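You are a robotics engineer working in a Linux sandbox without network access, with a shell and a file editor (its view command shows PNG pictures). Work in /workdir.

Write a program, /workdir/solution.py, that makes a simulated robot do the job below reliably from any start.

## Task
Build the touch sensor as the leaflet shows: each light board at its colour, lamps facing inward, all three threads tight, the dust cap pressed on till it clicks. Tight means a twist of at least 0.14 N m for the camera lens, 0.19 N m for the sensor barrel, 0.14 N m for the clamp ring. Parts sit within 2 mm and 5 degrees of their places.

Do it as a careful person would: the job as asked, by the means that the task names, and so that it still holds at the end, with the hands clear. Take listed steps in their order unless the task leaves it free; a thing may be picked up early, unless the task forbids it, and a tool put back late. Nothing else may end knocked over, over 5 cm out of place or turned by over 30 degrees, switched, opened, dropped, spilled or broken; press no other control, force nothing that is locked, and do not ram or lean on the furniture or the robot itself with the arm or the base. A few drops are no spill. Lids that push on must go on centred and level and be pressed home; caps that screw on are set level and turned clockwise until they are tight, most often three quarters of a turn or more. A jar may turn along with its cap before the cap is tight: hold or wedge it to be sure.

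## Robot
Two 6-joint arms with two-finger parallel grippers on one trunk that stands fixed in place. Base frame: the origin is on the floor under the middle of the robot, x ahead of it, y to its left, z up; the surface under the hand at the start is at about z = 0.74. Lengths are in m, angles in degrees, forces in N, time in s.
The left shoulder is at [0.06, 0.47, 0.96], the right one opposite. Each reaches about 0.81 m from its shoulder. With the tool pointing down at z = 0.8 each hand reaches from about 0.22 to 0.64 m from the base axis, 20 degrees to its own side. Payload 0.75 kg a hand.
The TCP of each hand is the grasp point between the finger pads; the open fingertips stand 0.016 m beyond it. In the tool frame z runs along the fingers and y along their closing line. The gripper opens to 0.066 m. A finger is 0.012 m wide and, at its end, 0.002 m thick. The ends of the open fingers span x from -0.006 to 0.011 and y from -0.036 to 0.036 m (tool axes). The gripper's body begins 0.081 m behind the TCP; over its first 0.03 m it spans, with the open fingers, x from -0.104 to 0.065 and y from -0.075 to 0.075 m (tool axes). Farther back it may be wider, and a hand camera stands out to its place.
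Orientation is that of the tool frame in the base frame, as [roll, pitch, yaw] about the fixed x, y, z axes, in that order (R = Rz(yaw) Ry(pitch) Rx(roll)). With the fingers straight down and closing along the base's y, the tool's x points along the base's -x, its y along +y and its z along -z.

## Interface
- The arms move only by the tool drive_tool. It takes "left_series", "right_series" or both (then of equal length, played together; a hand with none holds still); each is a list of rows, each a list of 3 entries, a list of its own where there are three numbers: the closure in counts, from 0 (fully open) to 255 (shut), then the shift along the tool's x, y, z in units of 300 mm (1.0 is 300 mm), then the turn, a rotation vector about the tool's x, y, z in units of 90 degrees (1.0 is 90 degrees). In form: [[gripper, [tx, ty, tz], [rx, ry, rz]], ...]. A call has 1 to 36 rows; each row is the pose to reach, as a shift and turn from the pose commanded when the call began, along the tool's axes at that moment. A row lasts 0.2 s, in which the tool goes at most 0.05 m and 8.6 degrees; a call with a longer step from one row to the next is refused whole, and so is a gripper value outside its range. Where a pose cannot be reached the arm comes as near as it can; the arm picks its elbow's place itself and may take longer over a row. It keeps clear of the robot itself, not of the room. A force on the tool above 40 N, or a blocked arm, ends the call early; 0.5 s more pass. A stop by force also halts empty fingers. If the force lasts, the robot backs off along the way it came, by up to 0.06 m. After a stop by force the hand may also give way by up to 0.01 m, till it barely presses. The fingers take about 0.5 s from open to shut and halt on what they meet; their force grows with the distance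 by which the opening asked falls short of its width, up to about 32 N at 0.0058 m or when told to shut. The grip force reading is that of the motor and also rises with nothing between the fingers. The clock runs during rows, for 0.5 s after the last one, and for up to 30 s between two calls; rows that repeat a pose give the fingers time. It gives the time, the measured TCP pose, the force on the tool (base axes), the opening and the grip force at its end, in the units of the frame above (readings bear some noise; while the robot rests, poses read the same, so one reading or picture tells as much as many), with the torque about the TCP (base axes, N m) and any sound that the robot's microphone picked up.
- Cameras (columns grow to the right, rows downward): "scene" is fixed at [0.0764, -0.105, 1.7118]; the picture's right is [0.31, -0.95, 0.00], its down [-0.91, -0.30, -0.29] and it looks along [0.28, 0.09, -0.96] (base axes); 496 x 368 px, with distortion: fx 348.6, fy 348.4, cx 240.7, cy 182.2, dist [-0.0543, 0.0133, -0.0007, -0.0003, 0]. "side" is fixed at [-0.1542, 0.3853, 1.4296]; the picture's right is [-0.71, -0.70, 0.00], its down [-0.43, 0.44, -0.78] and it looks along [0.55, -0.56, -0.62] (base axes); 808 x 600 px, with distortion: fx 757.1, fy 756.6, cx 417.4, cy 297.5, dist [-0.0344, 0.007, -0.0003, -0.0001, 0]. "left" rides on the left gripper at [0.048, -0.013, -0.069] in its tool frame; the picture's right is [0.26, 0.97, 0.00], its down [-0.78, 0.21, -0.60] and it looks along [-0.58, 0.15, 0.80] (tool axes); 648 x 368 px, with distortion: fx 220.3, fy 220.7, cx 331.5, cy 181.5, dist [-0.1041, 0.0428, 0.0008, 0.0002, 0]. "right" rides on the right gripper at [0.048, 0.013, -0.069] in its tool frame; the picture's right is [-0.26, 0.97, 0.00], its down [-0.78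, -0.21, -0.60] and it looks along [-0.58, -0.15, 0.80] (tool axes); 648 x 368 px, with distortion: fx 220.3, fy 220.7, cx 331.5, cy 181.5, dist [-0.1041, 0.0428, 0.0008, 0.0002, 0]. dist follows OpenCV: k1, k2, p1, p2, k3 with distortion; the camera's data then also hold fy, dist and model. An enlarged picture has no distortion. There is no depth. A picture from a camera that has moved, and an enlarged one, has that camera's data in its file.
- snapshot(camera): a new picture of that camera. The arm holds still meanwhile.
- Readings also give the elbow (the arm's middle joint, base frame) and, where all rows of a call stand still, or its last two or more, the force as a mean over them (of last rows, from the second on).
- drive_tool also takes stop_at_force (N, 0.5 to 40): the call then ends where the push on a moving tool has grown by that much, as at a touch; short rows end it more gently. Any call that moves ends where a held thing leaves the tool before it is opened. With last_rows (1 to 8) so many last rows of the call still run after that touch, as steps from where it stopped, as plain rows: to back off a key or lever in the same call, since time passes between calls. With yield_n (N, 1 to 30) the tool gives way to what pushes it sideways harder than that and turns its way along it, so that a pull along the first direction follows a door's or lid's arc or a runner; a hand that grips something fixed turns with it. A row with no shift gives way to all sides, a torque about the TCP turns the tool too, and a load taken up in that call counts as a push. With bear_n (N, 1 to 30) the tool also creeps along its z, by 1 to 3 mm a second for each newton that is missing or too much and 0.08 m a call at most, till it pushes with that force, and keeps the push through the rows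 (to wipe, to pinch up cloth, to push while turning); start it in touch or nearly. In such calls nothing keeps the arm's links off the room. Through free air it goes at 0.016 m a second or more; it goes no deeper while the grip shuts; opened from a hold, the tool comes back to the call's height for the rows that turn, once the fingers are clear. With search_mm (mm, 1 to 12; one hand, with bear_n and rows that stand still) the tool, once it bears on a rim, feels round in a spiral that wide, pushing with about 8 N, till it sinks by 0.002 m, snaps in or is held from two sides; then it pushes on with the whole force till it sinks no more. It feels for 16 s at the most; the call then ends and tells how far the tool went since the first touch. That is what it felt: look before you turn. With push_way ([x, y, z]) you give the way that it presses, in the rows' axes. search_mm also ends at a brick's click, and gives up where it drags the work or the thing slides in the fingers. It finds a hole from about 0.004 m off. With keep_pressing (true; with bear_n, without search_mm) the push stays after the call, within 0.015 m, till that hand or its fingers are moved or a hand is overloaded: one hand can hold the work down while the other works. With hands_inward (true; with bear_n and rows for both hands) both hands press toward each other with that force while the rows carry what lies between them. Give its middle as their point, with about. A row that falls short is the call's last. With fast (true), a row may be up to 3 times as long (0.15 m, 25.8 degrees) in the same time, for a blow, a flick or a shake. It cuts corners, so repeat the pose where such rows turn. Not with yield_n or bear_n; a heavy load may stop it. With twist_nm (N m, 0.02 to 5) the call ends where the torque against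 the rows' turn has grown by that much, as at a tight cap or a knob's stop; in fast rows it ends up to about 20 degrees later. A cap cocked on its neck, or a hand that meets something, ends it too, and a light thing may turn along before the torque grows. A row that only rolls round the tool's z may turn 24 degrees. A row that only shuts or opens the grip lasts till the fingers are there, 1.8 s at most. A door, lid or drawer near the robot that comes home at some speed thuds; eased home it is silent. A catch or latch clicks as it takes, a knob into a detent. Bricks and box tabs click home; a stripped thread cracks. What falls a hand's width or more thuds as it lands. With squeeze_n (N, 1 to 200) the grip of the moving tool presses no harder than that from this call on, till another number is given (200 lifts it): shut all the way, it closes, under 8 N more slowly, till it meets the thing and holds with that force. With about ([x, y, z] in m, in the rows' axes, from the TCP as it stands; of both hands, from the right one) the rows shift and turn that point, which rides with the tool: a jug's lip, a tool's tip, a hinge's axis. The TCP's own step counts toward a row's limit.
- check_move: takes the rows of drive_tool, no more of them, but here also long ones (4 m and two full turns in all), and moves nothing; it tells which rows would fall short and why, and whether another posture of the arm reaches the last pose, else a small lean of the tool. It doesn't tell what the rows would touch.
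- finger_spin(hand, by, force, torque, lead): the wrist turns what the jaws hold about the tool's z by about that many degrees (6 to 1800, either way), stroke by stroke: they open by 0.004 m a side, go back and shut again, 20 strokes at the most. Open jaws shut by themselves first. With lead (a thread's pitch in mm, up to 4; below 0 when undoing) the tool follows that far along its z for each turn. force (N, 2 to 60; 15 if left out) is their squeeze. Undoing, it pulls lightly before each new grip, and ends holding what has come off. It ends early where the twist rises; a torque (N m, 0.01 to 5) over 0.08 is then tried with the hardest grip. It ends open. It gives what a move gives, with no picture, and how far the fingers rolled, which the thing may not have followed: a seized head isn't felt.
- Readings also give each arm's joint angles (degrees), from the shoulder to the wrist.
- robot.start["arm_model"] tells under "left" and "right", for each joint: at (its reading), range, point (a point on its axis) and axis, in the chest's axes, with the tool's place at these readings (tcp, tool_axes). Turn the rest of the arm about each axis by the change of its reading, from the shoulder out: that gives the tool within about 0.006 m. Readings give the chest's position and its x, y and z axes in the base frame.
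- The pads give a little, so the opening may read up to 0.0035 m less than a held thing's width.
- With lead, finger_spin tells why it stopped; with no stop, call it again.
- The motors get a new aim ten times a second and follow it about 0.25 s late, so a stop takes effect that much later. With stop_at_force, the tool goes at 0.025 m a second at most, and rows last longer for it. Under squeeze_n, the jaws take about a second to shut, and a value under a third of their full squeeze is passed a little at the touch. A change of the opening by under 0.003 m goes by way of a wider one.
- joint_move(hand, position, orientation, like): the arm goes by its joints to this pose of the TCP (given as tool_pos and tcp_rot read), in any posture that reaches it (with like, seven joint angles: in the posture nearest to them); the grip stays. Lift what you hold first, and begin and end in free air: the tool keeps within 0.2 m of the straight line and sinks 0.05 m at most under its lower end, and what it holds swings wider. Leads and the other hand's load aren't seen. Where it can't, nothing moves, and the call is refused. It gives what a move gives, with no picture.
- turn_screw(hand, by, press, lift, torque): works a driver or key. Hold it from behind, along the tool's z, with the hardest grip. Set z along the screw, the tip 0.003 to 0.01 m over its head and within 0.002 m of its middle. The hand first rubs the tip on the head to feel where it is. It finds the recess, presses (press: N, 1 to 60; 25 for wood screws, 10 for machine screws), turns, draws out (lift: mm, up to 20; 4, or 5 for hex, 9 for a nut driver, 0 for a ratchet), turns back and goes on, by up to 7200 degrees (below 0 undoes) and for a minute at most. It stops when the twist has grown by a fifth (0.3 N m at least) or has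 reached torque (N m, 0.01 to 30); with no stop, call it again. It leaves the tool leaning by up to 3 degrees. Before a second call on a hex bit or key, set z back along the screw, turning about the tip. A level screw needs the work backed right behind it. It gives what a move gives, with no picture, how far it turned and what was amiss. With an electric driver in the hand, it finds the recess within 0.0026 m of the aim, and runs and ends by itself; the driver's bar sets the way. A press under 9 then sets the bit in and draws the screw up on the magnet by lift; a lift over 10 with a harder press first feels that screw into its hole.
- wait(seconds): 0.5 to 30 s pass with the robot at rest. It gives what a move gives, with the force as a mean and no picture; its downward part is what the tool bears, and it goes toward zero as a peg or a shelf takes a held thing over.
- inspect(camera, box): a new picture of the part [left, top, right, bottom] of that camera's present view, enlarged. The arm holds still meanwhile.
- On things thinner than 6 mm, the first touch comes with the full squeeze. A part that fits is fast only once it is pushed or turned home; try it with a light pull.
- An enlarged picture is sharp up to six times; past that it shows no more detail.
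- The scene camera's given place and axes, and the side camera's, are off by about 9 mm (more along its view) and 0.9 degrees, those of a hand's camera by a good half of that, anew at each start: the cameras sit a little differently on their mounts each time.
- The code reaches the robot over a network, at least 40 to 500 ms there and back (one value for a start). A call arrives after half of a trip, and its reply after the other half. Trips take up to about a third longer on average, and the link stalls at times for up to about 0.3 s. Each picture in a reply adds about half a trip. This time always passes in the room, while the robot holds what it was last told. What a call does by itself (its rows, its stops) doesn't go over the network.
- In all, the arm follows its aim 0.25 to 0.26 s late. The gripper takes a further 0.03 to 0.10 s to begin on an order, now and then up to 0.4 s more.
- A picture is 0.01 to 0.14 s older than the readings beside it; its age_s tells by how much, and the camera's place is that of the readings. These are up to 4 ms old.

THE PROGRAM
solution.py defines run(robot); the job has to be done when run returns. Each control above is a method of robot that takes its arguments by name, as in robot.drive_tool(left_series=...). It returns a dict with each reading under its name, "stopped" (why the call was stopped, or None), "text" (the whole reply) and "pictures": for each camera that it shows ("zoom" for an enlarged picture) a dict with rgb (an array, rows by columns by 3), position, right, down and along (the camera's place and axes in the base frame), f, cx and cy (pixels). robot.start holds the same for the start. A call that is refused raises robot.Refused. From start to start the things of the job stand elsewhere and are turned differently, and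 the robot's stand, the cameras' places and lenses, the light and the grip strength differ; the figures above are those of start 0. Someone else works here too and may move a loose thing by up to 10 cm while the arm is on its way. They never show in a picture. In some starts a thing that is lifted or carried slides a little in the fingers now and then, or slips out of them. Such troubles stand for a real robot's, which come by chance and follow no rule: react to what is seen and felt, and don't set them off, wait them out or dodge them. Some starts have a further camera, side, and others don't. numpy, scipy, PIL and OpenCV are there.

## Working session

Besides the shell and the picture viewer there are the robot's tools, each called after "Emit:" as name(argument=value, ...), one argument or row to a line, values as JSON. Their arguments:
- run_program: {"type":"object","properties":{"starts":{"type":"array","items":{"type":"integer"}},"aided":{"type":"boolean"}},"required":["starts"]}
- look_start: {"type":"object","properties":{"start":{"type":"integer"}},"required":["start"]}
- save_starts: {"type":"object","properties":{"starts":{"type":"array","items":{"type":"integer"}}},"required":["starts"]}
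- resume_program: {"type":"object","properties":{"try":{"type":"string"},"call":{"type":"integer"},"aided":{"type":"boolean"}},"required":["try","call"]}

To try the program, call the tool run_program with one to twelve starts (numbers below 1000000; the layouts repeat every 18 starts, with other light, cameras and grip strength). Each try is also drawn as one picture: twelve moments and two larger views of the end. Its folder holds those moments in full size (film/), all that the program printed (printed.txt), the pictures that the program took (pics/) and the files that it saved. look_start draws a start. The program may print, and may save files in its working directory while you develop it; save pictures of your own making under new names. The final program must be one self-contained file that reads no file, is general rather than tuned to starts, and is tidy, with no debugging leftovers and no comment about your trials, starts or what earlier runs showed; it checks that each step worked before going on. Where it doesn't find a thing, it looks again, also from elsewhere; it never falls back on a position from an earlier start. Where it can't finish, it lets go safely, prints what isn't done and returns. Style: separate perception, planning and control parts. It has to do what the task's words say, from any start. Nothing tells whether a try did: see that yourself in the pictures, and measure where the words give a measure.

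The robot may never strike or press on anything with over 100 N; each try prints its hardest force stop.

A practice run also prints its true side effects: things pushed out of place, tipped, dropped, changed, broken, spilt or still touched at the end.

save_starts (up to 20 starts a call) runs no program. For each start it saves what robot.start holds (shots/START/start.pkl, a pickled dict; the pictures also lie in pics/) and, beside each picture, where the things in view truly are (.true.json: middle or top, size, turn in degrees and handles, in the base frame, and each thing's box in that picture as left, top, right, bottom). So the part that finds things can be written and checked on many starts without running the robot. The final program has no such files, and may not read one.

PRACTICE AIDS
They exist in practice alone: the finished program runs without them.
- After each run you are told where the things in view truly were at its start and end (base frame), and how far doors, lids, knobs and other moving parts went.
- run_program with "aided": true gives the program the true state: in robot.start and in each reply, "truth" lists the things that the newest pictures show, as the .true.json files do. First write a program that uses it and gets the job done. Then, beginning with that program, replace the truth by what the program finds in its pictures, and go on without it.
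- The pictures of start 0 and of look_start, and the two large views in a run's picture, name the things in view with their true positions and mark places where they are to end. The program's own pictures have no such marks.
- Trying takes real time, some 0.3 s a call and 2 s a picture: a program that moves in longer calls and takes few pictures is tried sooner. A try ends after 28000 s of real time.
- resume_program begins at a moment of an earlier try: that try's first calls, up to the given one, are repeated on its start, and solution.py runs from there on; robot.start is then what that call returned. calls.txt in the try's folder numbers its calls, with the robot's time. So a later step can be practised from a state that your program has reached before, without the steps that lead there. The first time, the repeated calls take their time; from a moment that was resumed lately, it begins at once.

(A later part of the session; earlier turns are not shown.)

```bash
cd /workdir; cat src/c_vision.py src/d_kinematics.py
```

```text
# ======================================================================
# Perception: fitting shapes to pictures
# ======================================================================
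class View:
    """A picture without distortion."""

    def __init__(self, picture):
        self.rgb = cv2.GaussianBlur(picture["rgb"].astype(np.float32), (0, 0), 0.7)
        self.focal = picture["f"]
        self.centre = np.array([picture["cx"], picture["cy"]])
        self.size = np.array(self.rgb.shape[1::-1])
        self.pose = camera_pose(picture)
        detail = self.rgb - cv2.GaussianBlur(self.rgb, (0, 0), 2.0)
        self.grain = max(0.5, 1.5 * float(np.median(np.linalg.norm(detail, axis=2))))

    def pixels(self, points):
        return self.centre + self.focal * points[..., :2] / np.maximum(points[..., 2:], 1e-3)

    def holds(self, pixels, margin=2):
        return ((pixels > margin) & (pixels < self.size - 1 - margin)).all(axis=-1)

    def normals(self, points, directions):
        """Unit normals, in the picture, of edges through the points."""
        along = self.pixels(points + directions * 1e-5) - self.pixels(points)
        along /= np.linalg.norm(along, axis=-1, keepdims=True) + 1e-12
        return np.stack([along[..., 1], -along[..., 0]], axis=-1)

    def edge_field(self, blur):
        """Per pixel, the edge's doubled angle as a vector, of length near 1 on a clear edge."""
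        smooth = cv2.GaussianBlur(self.rgb, (0, 0), 0.5 + blur / 2)
        dx, dy = (cv2.Sobel(smooth, cv2.CV_32F, *order, scale=1 / 8) for order in ((1, 0), (0, 1)))
        xx, yy, xy = (dx * dx).sum(axis=2), (dy * dy).sum(axis=2), (dx * dy).sum(axis=2)
        floor = (1.5 + self.grain) ** 2 / (1 + blur / 2) ** 2
        return np.dstack([xx - yy, 2 * xy]) / (xx + yy + floor)[..., None]

    def edge_candidates(self, pixels, normals, reach, keep=4):
        """Offsets along the normals and strengths (0 to 1) of the clearest edges within reach."""
        offsets = np.arange(-reach - 1.5, reach + 1.51, 0.5)
        along = normals[:, ::-1] * [1, -1]
        across = pixels[:, None] + offsets[None, :, None] * normals[:, None]
        profile = sum(sample(self.rgb, across + k * along[:, None], cv2.INTER_CUBIC)
                      for k in (-2, 0, 2)) / 3
        slope = np.linalg.norm(profile[:, 2:] - profile[:, :-2], axis=2)
        before, here, after = slope[:, :-2], slope[:, 1:-1], slope[:, 2:]
        clear = np.where((here >= before) & (here > after), np.maximum(here - 1.2 * self.grain, 0), 0)
        where = offsets[2:-2] + 0.25 * (before - after) / np.minimum(before - 2 * here + after, -1e-6)
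        best = np.argsort(-clear, axis=1)[:, :keep]
        clear = np.take_along_axis(clear, best, axis=1)
        where = np.where(clear > 0, np.take_along_axis(where, best, axis=1), 0)
        share = np.sqrt(clear / (clear[:, :1] + 1e-6))
        return where, share * clear / (clear + 1.5 + self.grain)


def camera_pose(picture):
    axes = np.c_[picture["right"], picture["down"], picture["along"]]
    return frame(picture["position"], Rotation.from_matrix(axes).as_matrix())


def sample(image, pixels, how=cv2.INTER_LINEAR):
    """The image's values at a two-dimensional array of pixels."""
    return cv2.remap(image, np.ascontiguousarray(pixels, np.float32), None, how)


@dataclass
class Fit(Estimate):
    """A shape's pose in a camera's frame; support is the share of its edges that were found."""
    support: float
    count: int


def refine(view, shape, guess, covariance, blockers=(), reaches=(6, 3, 2), start=None):
    """Pull the shape's edges onto those of the picture, held back by the guess's covariance."""
    pose = guess if start is None else start
    belief = information = np.linalg.inv(covariance)
    for reach in reaches:
        edges = shape.seen_edges(pose, blockers)
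        points = apply(pose, edges[:, :3])
        inside = view.holds(view.pixels(points), reach + 3)
        if inside.sum() < 12:
            return Fit(guess, covariance, 0.0, 0)
        points, edges = points[inside], edges[inside]
        normals = view.normals(points, edges[:, 3:] @ pose[:3, :3].T)
        where, strength = view.edge_candidates(view.pixels(points), normals, reach)
        push = np.c_[normals, -(normals * points[:, :2]).sum(axis=1) / points[:, 2]]
        push *= view.focal / points[:, 2:]
        jacobian = np.c_[push, np.cross(points - pose[:3, 3], push)]
        strayed, step = difference(pose, guess), np.zeros(6)
        for width in np.geomspace(reach * 0.6, max(0.6, reach * 0.25), 6):
            miss = where - (jacobian @ step)[:, None]
            weight = strength * np.exp(-0.5 * (miss / width) ** 2)
            total = weight.sum(axis=1)
            target = (weight * where).sum(axis=1) / (total + 1e-9)
            trust = total / (total + 0.2) / max(1.0, width) ** 2
            information = belief + jacobian.T @ (jacobian * trust[:, None])
            step = np.linalg.solve(information, jacobian.T @ (trust * target) - belief @ strayed)
        pose = nudged(pose, step)
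    found = (np.minimum(2 * strength, 1) * np.exp(-0.5 * (miss / 0.7) ** 2)).max(axis=1)
    return Fit(pose, np.linalg.inv(information), float(found.mean()), len(found))


def best_shifts(view, shape, pose, shifts, field, blockers=()):
    """How well the shape's edges agree with the picture's for each shift of the pose."""
    edges = shape.seen_edges(pose, blockers)
    edges = edges[::max(1, len(edges) // 120)]
    if len(edges) < 8:
        return np.zeros(len(shifts))
    points = apply(pose, edges[:, :3])
    nx, ny = view.normals(points, edges[:, 3:] @ pose[:3, :3].T).T
    doubled = np.c_[nx * nx - ny * ny, 2 * nx * ny]
    scores = [(sample(field, view.pixels(points[None] + some[:, None])) * doubled).sum(axis=2).mean(axis=1)
              for some in np.array_split(shifts, 1 + len(shifts) // 4000)]
    return np.concatenate(scores)


def search(view, shape, guess, covariance, blockers=(), turns=(np.zeros(3),), tries=4):
    """Fits of the shape, best first, from a search over the shifts that the covariance allows."""
    ray = unit(guess[:3, 3])
    pixel = guess[2, 3] / view.focal
    sideways = unit(np.cross(ray, [0, 1, 0]))
    axes = np.c_[sideways, np.cross(ray, sideways), ray]
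    local = axes.T @ covariance[:3, :3] @ axes
    extent = 2.5 * np.sqrt(np.diag(local)[:2])
    stride = max(1.5 * pixel, extent.max() / 30)
    grid = np.stack(np.meshgrid(*(np.arange(-int(e / stride), int(e / stride) + 1) * stride
                                  for e in extent)), axis=-1).reshape(-1, 2)
    flat = np.linalg.inv(local[:2, :2])
    grid = grid[((grid @ flat) * grid).sum(axis=1) < 2.6 ** 2]
    slope = flat @ local[:2, 2]
    depth = np.sqrt(max(local[2, 2] - slope @ local[:2, 2], 0))
    levels = min(3, int(2 * depth / (0.03 * guess[2, 3])))
    shifts = np.vstack([np.c_[grid, grid @ slope + d]
                        for d in np.arange(-levels, levels + 1) * 2 * depth / max(levels, 1)]) @ axes.T
    field = view.edge_field(stride / pixel)
    starts = []
    for turn in turns:
        pose = nudged(guess, np.r_[0, 0, 0, turn])
        scores = best_shifts(view, shape, pose, shifts, field, blockers)
        for _ in range(tries):
            best = int(scores.argmax())
            starts.append((scores[best], shifted(pose, shifts[best])))
            scores[np.linalg.norm(shifts - shifts[best], axis=1) < 4 * stride] = -2
    starts.sort(key=lambda start: -start[0])
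    reach = int(np.clip(2 * stride / pixel, 5, 10))
    fits = [refine(view, shape, guess, covariance, blockers, (reach, reach, 4, 3, 2), pose)
            for _, pose in starts[:tries]]
    return sorted(fits, key=lambda fit: -fit.support * min(1.0, fit.count / 40))


def enlarged(robot, camera, centre=None, radius=None):
    """A picture that just holds a ball, given in the camera's frame, or else the whole view."""
    lens = robot.start["pictures"][camera]
    size = np.array(lens["rgb"].shape[1::-1], float)
    middle, half = size / 2, size / 2
    if centre is not None:
        flat = centre[:2] / max(centre[2], 1e-3)
        square = min(flat @ flat, 2.5)
        bend = 1 + lens["dist"][0] * square + lens["dist"][1] * square ** 2 if "dist" in lens else 1
        height = lens["f"] * radius / max(centre[2], radius) * np.sqrt(1 + square)
        half = size * np.clip(height / size[1], 1 / 12, 1 / 2)
        middle = np.clip(np.array([lens["cx"], lens["cy"]]) + lens["f"] * bend * flat, half, size - half)
    box = np.r_[np.floor(middle - half), np.ceil(middle + half)].clip(0, np.tile(size, 2))
    return View(robot.inspect(camera=camera, box=box.astype(int).tolist())["pictures"]["zoom"])
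# ======================================================================
# Kinematics
# ======================================================================
JOINTS = [0, 1, 3, 4, 5, 6]
WRIST_LENGTH = 0.2


def read_pose(reading, side):
    axes = Rotation.from_euler("xyz", reading[side + "_tcp_rot"], degrees=True).as_matrix()
    return frame(reading[side + "_tool_pos"], axes)


class Chain:
    """One arm as its motors know it, in the robot's base frame."""

    def __init__(self, start, side):
        model, chest = start["arm_model"][side], np.array(start["chest position"])
        self.side = side
        self.rest = np.array(model["at"])[JOINTS] * DEG
        self.limits = np.array(model["range"])[JOINTS] * DEG
        self.axes = np.array([unit(axis) for axis in np.array(model["axis"])[JOINTS]])
        self.points = np.array(model["point"])[JOINTS] + chest
        self.tool = frame(model["tcp"] + chest, Rotation.from_matrix(np.transpose(model["tool_axes"])).as_matrix())
        self.shoulder = self.points[1]
        self.links = [norm(self.points[2] - self.points[1]), norm(self.points[4] - self.points[2])]
        probes = self.bends(np.array([self.pose(self.rest + step) for step in np.r_[np.zeros((1, 6)), np.eye(6) * DEG]]))
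        self.rest_bends, self.senses = probes[0], np.sign(wrapped(np.diag(probes[1:] - probes[0])))

    def motion(self, angles):
        """The tool's pose and how its shift and turn follow each joint."""
        turn, shift = np.eye(3), np.zeros(3)
        axes, points = np.empty((6, 3)), np.empty((6, 3))
        for i, change in enumerate(angles - self.rest):
            axes[i], points[i] = turn @ self.axes[i], turn @ self.points[i] + shift
            turn = turn @ rotation(self.axes[i] * change)
            shift = points[i] - turn @ self.points[i]
        pose = frame(shift, turn) @ self.tool
        return pose, np.r_[np.cross(axes, pose[:3, 3] - points).T, axes.T]

    def pose(self, angles):
        return self.motion(angles)[0]

    def bends(self, tools):
        """Waist, shoulder, elbow and wrist angles for many poses, from the arm's triangle."""
        wrist = tools[:, :3, 3] - WRIST_LENGTH * tools[:, :3, 2] - self.shoulder
        upper, fore = self.links
        reach = np.linalg.norm(wrist, axis=1)
        waist = np.arctan2(wrist[:, 1], wrist[:, 0])
        raised = np.arccos(np.clip((upper ** 2 + reach ** 2 - fore ** 2) / (2 * upper * reach), -1, 1))
        dip = -np.arcsin(wrist[:, 2] / reach) - raised
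        elbow = np.arccos(np.clip((reach ** 2 - upper ** 2 - fore ** 2) / (2 * upper * fore), -1, 1))
        forearm = Rotation.from_euler("ZY", np.c_[waist, dip + elbow]).as_matrix()
        local = forearm.transpose(0, 2, 1) @ tools[:, :3, :3]
        return np.c_[waist, dip, elbow, np.arctan2(local[:, 1, 2], -local[:, 2, 2]),
                     np.arccos(np.clip(local[:, 0, 2], -1, 1)), np.arctan2(local[:, 0, 1], -local[:, 0, 0])]

    def postures(self, tools):
        """Joint angles for many poses; the elbow is straight for those out of reach."""
        return wrapped(self.rest + self.senses * (self.bends(tools) - self.rest_bends))

    def solve(self, pose, near):
        """Joint angles for the pose, found from nearby ones."""
        angles = np.array(near, float)
        for _ in range(30):
            here, jacobian = self.motion(angles)
            miss = difference(pose, here)
            if np.abs(miss).max() < 1e-6:
                break
            step = np.linalg.solve(jacobian.T @ jacobian + 1e-7 * np.eye(6), jacobian.T @ miss)
            angles += step * min(1.0, 0.4 / np.abs(step).max())
        return angles

    def measured(self, reading):
        """Joint angles from the rounded joint readings and the rounded pose together."""
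        angles = np.array(reading[self.side + "_joint angles"])[JOINTS] * DEG
        here, jacobian = self.motion(angles)
        weight = 1 / np.r_[[0.06 * MM] * 3, [0.035 * DEG] * 3]
        system = np.r_[jacobian * weight[:, None], np.eye(6) / (0.035 * DEG)]
        miss = np.r_[difference(read_pose(reading, self.side), here) * weight, np.zeros(6)]
        return angles + np.linalg.lstsq(system, miss, rcond=None)[0]


FINGERTIPS = frame((3.4 * MM, 0, 16.3 * MM))
CAMERA_PLACES = {"left": np.array([47.8, -12.66, -69.5]) * MM, "right": np.array([47.8, 12.66, -69.5]) * MM}
ERROR_SIZES = np.r_[np.array([0.7, 0.7, 0.7, 2, 2, 2]) * DEG,
                    np.array([20, 20, 8]) * MM, np.array([0.6, 0.6, 1.5]) * DEG,
                    np.array([5, 5, 5]) * MM, np.array([0.6, 0.6, 0.6]) * DEG]


class ArmModel:
    """Where an arm's hand and camera truly are, in the frame of the sensor's base.

    The hand's frame has the tool's axes and its origin between the fingertips. The errors are the
    joints' zero points, the arm's stand and the camera's mount; they are learnt from pictures.
    """

    def __init__(self, chain, start, robot_pose):
        self.chain = chain
        self.robot_pose = robot_pose
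        tool, camera = chain.pose(chain.measured(start)), camera_pose(start["pictures"][chain.side])
        self.given_mount = frame(CAMERA_PLACES[chain.side], tool[:3, :3].T @ camera[:3, :3])
        self.camera_offsets = [difference(camera, tool @ self.given_mount)]
        self.errors = np.zeros(18)
        self.covariance = np.diag(ERROR_SIZES ** 2)
        self.sightings = []

    def stand(self, errors):
        return frame(errors[6:9], rotation(errors[9:12])) @ self.robot_pose

    def hand(self, angles, errors=None):
        errors = self.errors if errors is None else errors
        return self.stand(errors) @ self.chain.pose(angles + errors[:6]) @ FINGERTIPS

    def mount(self, errors=None):
        """The camera's pose in the hand's frame."""
        errors = self.errors if errors is None else errors
        return nudged(inverse(FINGERTIPS) @ self.given_mount, errors[12:])

    def camera(self, angles, errors=None):
        return self.hand(angles, errors) @ self.mount(errors)

    @property
    def shoulder(self):
        return apply(self.stand(self.errors), self.chain.shoulder)

    def solve(self, pose, near):
        """The joint readings at which the hand has the pose."""
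        tool = inverse(self.stand(self.errors)) @ pose @ inverse(FINGERTIPS)
        return self.chain.solve(tool, near + self.errors[:6]) - self.errors[:6]

    def postures(self, poses):
        tools = inverse(self.stand(self.errors)) @ poses @ inverse(FINGERTIPS)
        return self.chain.postures(tools) - self.errors[:6]

    def angles_at(self, view, read, just_read):
        """The joint angles at a picture, from the camera's given pose less its offset from the readings."""
        if just_read:
            self.camera_offsets.append(difference(view.pose, self.chain.pose(read) @ self.given_mount))
        offset = np.median(self.camera_offsets[-9:], axis=0)
        return self.chain.solve(nudged(view.pose, -offset) @ inverse(self.given_mount), read)

    def in_camera(self, angles, errors):
        """The base's frame as the camera has it at these angles; without angles, the hand's frame."""
        return inverse(self.mount(errors) if angles is None else self.camera(angles, errors))

    def linearised(self, angles, pose):
        here = self.in_camera(angles, self.errors) @ pose
        columns = [difference(self.in_camera(angles, self.errors + step) @ pose, here) / 1e-5
                   for step in 1e-5 * np.eye(18)]
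        return here, np.transpose(columns)

    def expected(self, angles, estimate):
        """An estimate as the camera would have it, with the model's own doubt added."""
        _, jacobian = self.linearised(angles, estimate.pose)
        seen = estimate.within(self.in_camera(angles, self.errors))
        return Estimate(seen.pose, seen.covariance + jacobian @ self.covariance @ jacobian.T)

    def learn(self, angles, fit):
        """Take in a fit of the base at these angles or, without angles, one of the fingers."""
        weight = np.linalg.inv(2 * fit.covariance + spread(0.12 * MM, 0.04 * DEG))
        self.sightings.append((angles, fit.pose, weight))
        for _ in range(3 if len(self.sightings) < 8 else 1):
            information = np.diag(ERROR_SIZES ** -2)
            pull = -information @ self.errors
            for at, seen, weight in self.sightings:
                here, jacobian = self.linearised(at, np.eye(4))
                miss = difference(seen, here)
                trust = 1.0 if len(self.sightings) < 8 else 1 / (1 + miss @ weight @ miss / 40)
                information += trust * jacobian.T @ weight @ jacobian
                pull += trust * jacobian.T @ weight @ miss
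            self.covariance = np.linalg.inv(information)
            self.errors = self.errors + self.covariance @ pull
```

```bash
cd /workdir; cat src/e_parts.py src/h_planning.py src/k_control.py
```

```text
# ======================================================================
# The parts and their places
# ======================================================================
@dataclass
class Block:
    """An upright box with rounded corners that reaches from the table to its top."""
    pose: np.ndarray
    half: tuple
    radius: float
    top: float

    def distance(self, points):
        flat = np.abs((points[..., :2] - self.pose[:2, 3]) @ self.pose[:2, :2]) - self.half
        beside = np.linalg.norm(np.maximum(flat, 0), axis=-1) + np.minimum(flat.max(axis=-1), 0) - self.radius
        above = points[..., 2] - self.pose[2, 3] - self.top
        return np.hypot(np.maximum(beside, 0), np.maximum(above, 0)) + np.minimum(np.maximum(beside, above), 0)


@dataclass
class Hold:
    """A way to hold a part: the fingers' azimuth, their opening and the height of their lowest corner."""
    azimuth: float
    width: float
    low: float

    def grip(self, lean):
        """The hand's pose in the part's frame; leaning fingers bring their lowest corner near its axis."""
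        ahead = level(self.azimuth) * 3.5 * MM * np.clip(lean / (25 * DEG), -1, 1)
        return frame(ahead + UP * (self.low + 5 * MM * abs(np.sin(lean))), leaning(self.azimuth, lean))


@dataclass(eq=False)
class Part:
    """A part: how it looks, the room it takes (mm), how it is held and where it belongs."""
    name: str
    shape: Shape
    bulk: list
    holds: list
    seat: np.ndarray
    mouth: float
    sides: int = 0
    torque: float = 0.0

    def blocks(self, pose):
        return [Block(pose, np.array(half) * MM, radius * MM, top * MM) for *half, radius, top in self.bulk]

    @property
    def height(self):
        return max(top for *_, top in self.bulk) * MM

    @property
    def radius(self):
        return max(np.hypot(x, y) + radius for x, y, radius, _ in self.bulk) * MM

    def turns(self, pose):
        """The poses in which the part looks the same as in this one."""
        count = self.sides or 36
        return np.array([pose @ yawed(2 * np.pi * i / count) for i in range(count)])


def round_part(name, shape, bulk, width, low, seat, mouth, torque=0.0):
    return Part(name, shape, [(0, 0, *step) for step in bulk], [Hold(0, width * MM, low * MM)],
                frame(UP * seat * MM), mouth * MM, torque=torque)


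def board_part(colour):
    holds = [Hold(a * DEG, width * MM, low * MM) for a, width, low in
             ((0, 16, 18), (180, 16, 18), (90, 3, 21), (-90, 3, 21))]
    seat = yawed(SLOT_YAWS[colour]) @ frame(np.array([SLOT_RADIUS, 0, 18.3]) * MM)
    return Part(colour + " light board", BOARD, [(1.6, 8, 0, 29)], holds, seat, BOSS_TOP * MM, sides=1)


PARTS = [
    Part("camera module", MODULE, [(8.9, 8.9, 0, 17.7), (0, 0, 4.7, 22.1)], [Hold(0, 17.8 * MM, 11 * MM)],
         frame(UP * 18 * MM), BOSS_TOP * MM, sides=4),
    round_part("camera lens", LENS, [(8.2, 12)], 16.2, 3.2, 36.2, 40.1, 0.14),
    round_part("diffuser ring", DIFFUSER, [(13, 11.7)], 26, 4, 35.9, 48.2),
    *(board_part(colour) for colour in SLOT_YAWS),
    round_part("sensor barrel", BARREL, [(28.5, 35.7), (26, 41.6)], 57, 18, 16.2, 48.2, 0.19),
    round_part("clear window", WINDOW, [(23, 11.5)], 46, 5, 51.7, 58.2),
    round_part("gel dome", DOME, [(22.4, 3.1), (17.9, 14), (13, 18.6)], 35.8, 4.5, 63.7, 63.7),
    round_part("clamp ring", CLAMP, [(29.6, 17.3)], 59, 6, 52.4, 82, 0.14),
    round_part("dust cap", CAP, [(22, 17.6)], 44, 7, 70, 82),
]
BASE_BLOCKS = [Block(np.eye(4), np.array([48, 51.5]) * MM, 0, 10.9 * MM), Block(np.eye(4), (0, 0), 28.1 * MM, 15.9 * MM),
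               Block(np.eye(4), (0, 0), 25 * MM, BOSS_TOP * MM)]
# ======================================================================
# Planning
# ======================================================================
LEANS = np.arange(-45, 51, 5) * DEG
FINGER_GAP = 5 * MM
TRAVEL_HEIGHT = 0.11
NO_WAY = 1e3


def hand_balls(width, camera_side):
    """Rows (centre, radius, wanted clearance) of balls that cover the hand."""
    balls = []
    for side, back in itertools.product((1, -1), (0, 4, 9, 16, 26, 40, 58)):
        corners = np.array(finger_corners(width, side, back))
        points = [*corners, corners[:2].mean(axis=0), corners[2:].mean(axis=0)]
        balls += [(*point, 0, 2.5 + back / 10) for point in points]
    balls += [(x, y, -112, 16, 12) for x in (-12, 5) for y in (-60, -30, 0, 30, 60)]
    balls += [(x, side * (width / MM / 2 + 14), -82, 16, 10) for x in (-16, 10) for side in (1, -1)]
    balls += [(52, 13 * camera_side, -99, 14, 12), (-88, -14, -128, 24, 12), (-88, 14, -128, 24, 12),
              (-50, 0, -135, 22, 12), (0, 0, -145, 42, 15), (0, 0, -200, 42, 15)]
    return np.array(balls) * MM


def opening_for(width):
    return min(width + 2 * FINGER_GAP, FULL_OPENING)


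def shortfall(value, least, enough):
    """A cost that is nil where the value is enough, 1 at the least allowed and prohibitive below."""
    return np.maximum((enough - value) / (enough - least), 0) ** 2 + NO_WAY * (value < least)


class Reach:
    """Judges poses of one hand among obstacles."""

    def __init__(self, model, obstacles):
        self.model = model
        self.obstacles = obstacles

    def strain(self, angles):
        """The cost of coming near a joint's end, a straight elbow or a straight wrist."""
        chain = self.model.chain
        room = np.minimum(angles - chain.limits[:, 0], chain.limits[:, 1] - angles) / DEG
        elbow = (angles[:, 2] - chain.rest[2] + chain.rest_bends[2]) / DEG
        return (shortfall(room, np.array([3, 1, 3, 25, 3, 5]), np.array([10, 5, 10, 90, 15, 15])).sum(axis=1)
                + 2 * shortfall(elbow, 30, 52) + 2 * shortfall(angles[:, 4] / DEG, 14, 40))

    def clearance(self, points):
        near = np.reshape(points, (-1, 3))
        low, high = near.min(axis=0), near.max(axis=0)
        clear = points[..., 2]
        for obstacle in self.obstacles:
            if obstacle.distance((low + high) / 2) < norm(high - low) / 2 + 0.06:
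                clear = np.minimum(clear, obstacle.distance(points))
        return clear

    def crowding(self, poses, width):
        balls = hand_balls(width, np.sign(self.model.mount()[1, 3]))
        points = np.einsum("nij,mj->nmi", poses[:, :3, :3], balls[:, :3]) + poses[:, None, :3, 3]
        return 3 * shortfall((self.clearance(points) - balls[:, 3]) / balls[:, 4], 0.15, 1).max(axis=1)

    def cost(self, poses, width):
        poses = np.reshape(poses, (-1, 4, 4))
        cost = self.strain(self.model.postures(poses))
        possible = cost < NO_WAY
        if possible.any():
            cost[possible] += self.crowding(poses[possible], width)
        return cost

    def raised(self, pose, height):
        """The pose at that height, drawn in toward the shoulder till the elbow is well bent."""
        pose = shifted(pose, UP * max(height - pose[2, 3], 0))
        wrist = apply(pose @ inverse(FINGERTIPS), -UP * WRIST_LENGTH) - self.model.shoulder
        spare = norm(wrist[:2]) - np.sqrt(max((0.91 * sum(self.model.chain.links)) ** 2 - wrist[2] ** 2, 0.01))
        return shifted(pose, -max(spare, 0) * level(heading(wrist)))

    def route(self, start, goal, width, hanging):
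        """Joint angles that lead up from a pose, across and down to the goal."""
        for height in TRAVEL_HEIGHT + hanging + np.arange(8) * 0.025:
            ends = self.model.postures(np.array([start, self.raised(start, height), self.raised(goal, height), goal]))
            path = np.linspace(ends[1], ends[2], 12)
            poses = np.array([shifted(self.model.hand(angles), -UP * (hanging + 0.012)) for angles in path])
            if self.crowding(poses, width).max() == 0:
                break
        return ends


@dataclass
class Transfer:
    """How one hand is to take a part and put it down."""
    side: str
    hold: Hold
    grip: np.ndarray
    pick: np.ndarray
    place: np.ndarray
    cost: float


def stroke_costs(costs, span):
    """For each turn of a round part, the worst cost over a clockwise stroke of that many steps."""
    return np.max([np.roll(costs, step) for step in range(span + 1)], axis=0)


def best_transfer(reaches, part, start, goal):
    """The cheapest way to take the part from one pose to another with one hand."""
    best = None
    for (side, reach), hold, lean in itertools.product(reaches.items(), part.holds, LEANS):
        grip, width = hold.grip(lean), opening_for(hold.width)
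        picks, places = part.turns(start) @ grip, part.turns(goal) @ grip
        at_pick, at_place = reach.cost(picks, width), reach.cost(places, width)
        if part.torque:
            at_place = stroke_costs(at_place, 7)
        if not part.sides:
            at_place = at_place + 0.1 * np.abs(reach.model.postures(places)[:, 3])
            at_pick = at_pick + 0.1 * np.abs(reach.model.postures(picks)[:, 3])
        cost = at_pick.min() + at_place.min() + (lean / (45 * DEG)) ** 2 + 0.5 * (lean < 0)
        if best is None or cost < best.cost:
            best = Transfer(side, hold, grip, picks[at_pick.argmin()], places[at_place.argmin()], cost)
    return best
# ======================================================================
# Control
# ======================================================================
FULL_OPENING = 0.066
ROW_SHIFT, ROW_TURN, MOST_ROWS = 0.048, 8.3 * DEG, 36
JOINT_PACE = np.array([4, 4, 7, 8, 7, 9]) * DEG


def eased(count):
    """Shares of a way that begin and end slowly."""
    share = np.arange(1, count + 1) / count
    return share ** 2 * (3 - 2 * share)


class Play:
    """The band in which each soft joint may rest, as its angle less its order.

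    A joint that moves forward sits at the low edge and one that moves back at the high edge.
    """

    def __init__(self, chain):
        self.chain = chain
        self.learnt = np.zeros((2, 6))

    def edges(self, angles):
        tool = self.chain.pose(angles)
        reach = norm((tool[:3, 3] - WRIST_LENGTH * tool[:3, 2] - self.chain.shoulder)[:2])
        usual = np.array([[-0.18, -0.38 + 1.2 * reach, -0.15, -0.12, -0.1, -0.2],
                          [0.2, 0.28 + 5.1 * reach, 0.8, 0.12, 0.3, 0.2]]) * DEG
        return usual + self.learnt

    def learn(self, angles, lag, moved, rate):
        """Shift the edges toward what the joints showed after they had moved by so much."""
        low, high = self.edges(angles)
        width = high - low
        clear = np.abs(moved) > 0.08 * DEG + 0.04 * width
        to_low = np.where((clear & (moved > 0)) | (lag < low), lag - low, 0)
        to_high = np.where((clear & (moved < 0)) | (lag > high), lag - high, 0)
        self.learnt += rate * np.array([to_low + 0.7 * to_high, to_high + 0.7 * to_low])
        narrowing = self.learnt[0] - self.learnt[1]
        usual = width + narrowing
        excess = narrowing - np.clip(narrowing, -0.3 * usual, 0.3 * usual)
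        self.learnt += np.array([-excess, excess]) / 2

    def response(self, angles, lag, changes):
        """How far the joints would move for each row of changes of their orders."""
        low, high = self.edges(angles)
        forward, back = np.maximum(lag - low, 0), np.maximum(high - lag, 0)
        beyond = np.maximum(changes - forward, 0) + np.minimum(changes + back, 0)
        return beyond + 0.06 * (changes - beyond + (low + high) / 2 - lag)


class Hand:
    """Moves one arm's hand to poses in the frame of the sensor's base."""

    def __init__(self, robot, side):
        self.robot = robot
        self.side = side
        self.chain = Chain(robot.start, side)
        self.play = Play(self.chain)
        self.model = None
        self.closure = 0
        self.aim = read_pose(robot.start, side)
        self.take(robot.start)

    def take(self, reading):
        self.reading = reading
        self.angles = self.chain.measured(reading)
        self.width = reading[self.side + "_grip_width"]
        self.just_read = True

    @property
    def pose(self):
        return self.model.hand(self.angles)

    @property
    def orders(self):
        return self.chain.solve(self.aim, self.angles)

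    @property
    def lag(self):
        return self.angles - self.orders

    @property
    def press(self):
        """How far the orders lie beyond what the joints' play explains, as a shift of the hand."""
        lag = self.lag
        excess = np.clip(lag, *self.play.edges(self.angles)) - lag
        return self.model.robot_pose[:3, :3] @ self.chain.motion(self.angles)[1][:3] @ excess

    def swing(self, tool):
        """Go by the joints to a pose of the tool in the robot's frame."""
        turn = Rotation.from_matrix(tool[:3, :3]).as_euler("xyz", degrees=True)
        self.take(self.robot.joint_move(hand=self.side, position=tool[:3, 3].tolist(), orientation=turn.tolist()))
        self.aim = tool

    def send(self, aims, **options):
        """Order these poses of the tool, one a row; gives the reason if the arm was stopped."""
        rows = []
        for a, b in zip([self.aim] + aims, aims):
            step = difference(b, a)
            count = int(max(norm(step[:3]) / ROW_SHIFT, norm(step[3:]) / ROW_TURN)) + 1
            rows += [nudged(a, step * (i + 1) / count) for i in range(count)]
        for first in range(0, len(rows), MOST_ROWS):
            steps = [inverse(self.aim) @ aim for aim in rows[first:first + MOST_ROWS]]
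            series = [[self.closure, (step[:3, 3] / 0.3).tolist(), (rotation_vector(step[:3, :3]) / (90 * DEG)).tolist()]
                      for step in steps]
            reading = self.robot.drive_tool(**{self.side + "_series": series}, **options)
            self.take(reading)
            self.aim = rows[first:first + MOST_ROWS][-1]
            if reading["stopped"]:
                self.aim = read_pose(reading, self.side)
                self.play.learnt -= self.play.edges(self.angles).mean(axis=0)
                return reading["stopped"]
        return None

    def follow(self, path, **options):
        """Go through these joint angles, ordering each joint ahead by its play."""
        before, lag, aims = self.angles, self.lag, []
        for angles in path:
            low, high = self.play.edges(angles)
            step = angles - before
            wanted = lag + (np.where(step > 0, low, high) - lag) * np.minimum(np.abs(step) / (0.06 * DEG), 1)
            if not aims:
                aims.append(self.chain.pose(before - wanted))
            aims.append(self.chain.pose(angles - wanted))
            before, lag = angles, wanted
        moved = path[-1] - (path[-3] if len(path) > 2 else self.angles)
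        stopped = self.send(aims, **options)
        if not stopped and np.abs(self.angles - path[-1]).max() < 1.2 * DEG:
            self.play.learn(self.angles, self.lag, moved, 0.12)
        return stopped

    def line(self, poses, pace):
        """Joint angles along straight lines through the poses, at most the pace a row, easing in and out."""
        corners = [self.pose] + list(poses)
        steps = [difference(b, a) for a, b in zip(corners, poses)]
        ends = np.cumsum([0] + [max(norm(step[:3]), norm(step[3:]) * WRIST_LENGTH, 1e-6) for step in steps])
        path, angles = [], self.angles
        for way in ends[-1] * eased(int(1.5 * ends[-1] / pace) + 2):
            i = min(np.searchsorted(ends, way) - 1, len(steps) - 1)
            angles = self.model.solve(nudged(corners[i], steps[i] * (way - ends[i]) / (ends[i + 1] - ends[i])), angles)
            path.append(angles)
        return path

    def glide(self, poses, pace=15 * MM, **options):
        return self.follow(self.line(poses, pace), **options)

    def sweep(self, postures):
        """Go by the joints through these postures."""
        corners = np.array([self.angles, *postures])
        ends = np.cumsum([0, *(np.abs(np.diff(corners, axis=0)) / JOINT_PACE).max(axis=1) + 1e-6])
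        ways = ends[-1] * eased(int(1.5 * ends[-1]) + 2)
        return self.follow(list(np.transpose([np.interp(ways, ends, joint) for joint in corners.T])))

    def slide(self, shifts, pace, **options):
        """Shift the orders through these points, keeping the ordered axes as they are."""
        corners = np.vstack([np.zeros(3), shifts]) @ self.model.stand(self.model.errors)[:3, :3]
        ends = np.cumsum([0, *np.linalg.norm(np.diff(corners, axis=0), axis=1) + 1e-9])
        ways = np.linspace(0, ends[-1], int(ends[-1] / pace) + 2)[1:]
        points = np.transpose([np.interp(ways, ends, axis) for axis in corners.T])
        return self.send([shifted(self.aim, point) for point in points], **options)

    def slant(self, goal, sideways):
        """A way down, per unit of height, on which waist, shoulder, elbow and wrist all keep turning."""
        tool, jacobian = self.chain.motion(self.model.solve(goal, self.angles))
        wrist = jacobian[:3, :3] + np.cross(jacobian[3:, :3].T, -WRIST_LENGTH * tool[:3, 2]).T
        way = wrist[:, 1:] @ (np.array([1, 2]) / np.sign(wrist[2, 1:]))
        return -way / way[2] + sideways * unit(wrist[:, 0])

    def funnel(self, goal, point, sideways=0.15, heights=(24, 17, 8, 3)):
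        """Bring a point of the hand exactly onto a slanted line that ends where the goal has it."""
        way, target = self.slant(goal, sideways), apply(goal, point)
        self.glide([shifted(goal, -way * (heights[0] + 8) * MM), shifted(goal, -way * heights[0] * MM)], pace=8 * MM)
        for i, height in enumerate(heights[1:]):
            step = target - way * height * MM - apply(self.pose, point)
            self.slide([way * (heights[0] - height) * MM if i == 0 else step], 2.5 * MM)
            miss = apply(self.pose, point) - target
            print('   funnel', f1(miss[2]/MM), np.round((miss + way * miss[2])[:2] / MM, 2), f1(difference(self.pose, goal)[3:] / DEG))
        return way

    def relax(self):
        """Order each joint to the middle of its play, where it neither pushes nor creeps."""
        return self.send([self.chain.pose(self.angles - self.play.edges(self.angles).mean(axis=0))] * 2)

    def grip(self, width, **options):
        self.closure = int(round(255 * (1 - np.clip(width / FULL_OPENING, 0, 1))))
        return self.send([self.aim], **options)

    def look(self, centre=None, radius=None):
        """An enlarged picture of a ball, given in the camera's frame; gives it and the joint angles."""
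        view = enlarged(self.robot, self.side, centre, radius)
        self.angles = self.model.angles_at(view, self.angles, self.just_read)
        self.just_read = False
        return view, self.angles
```

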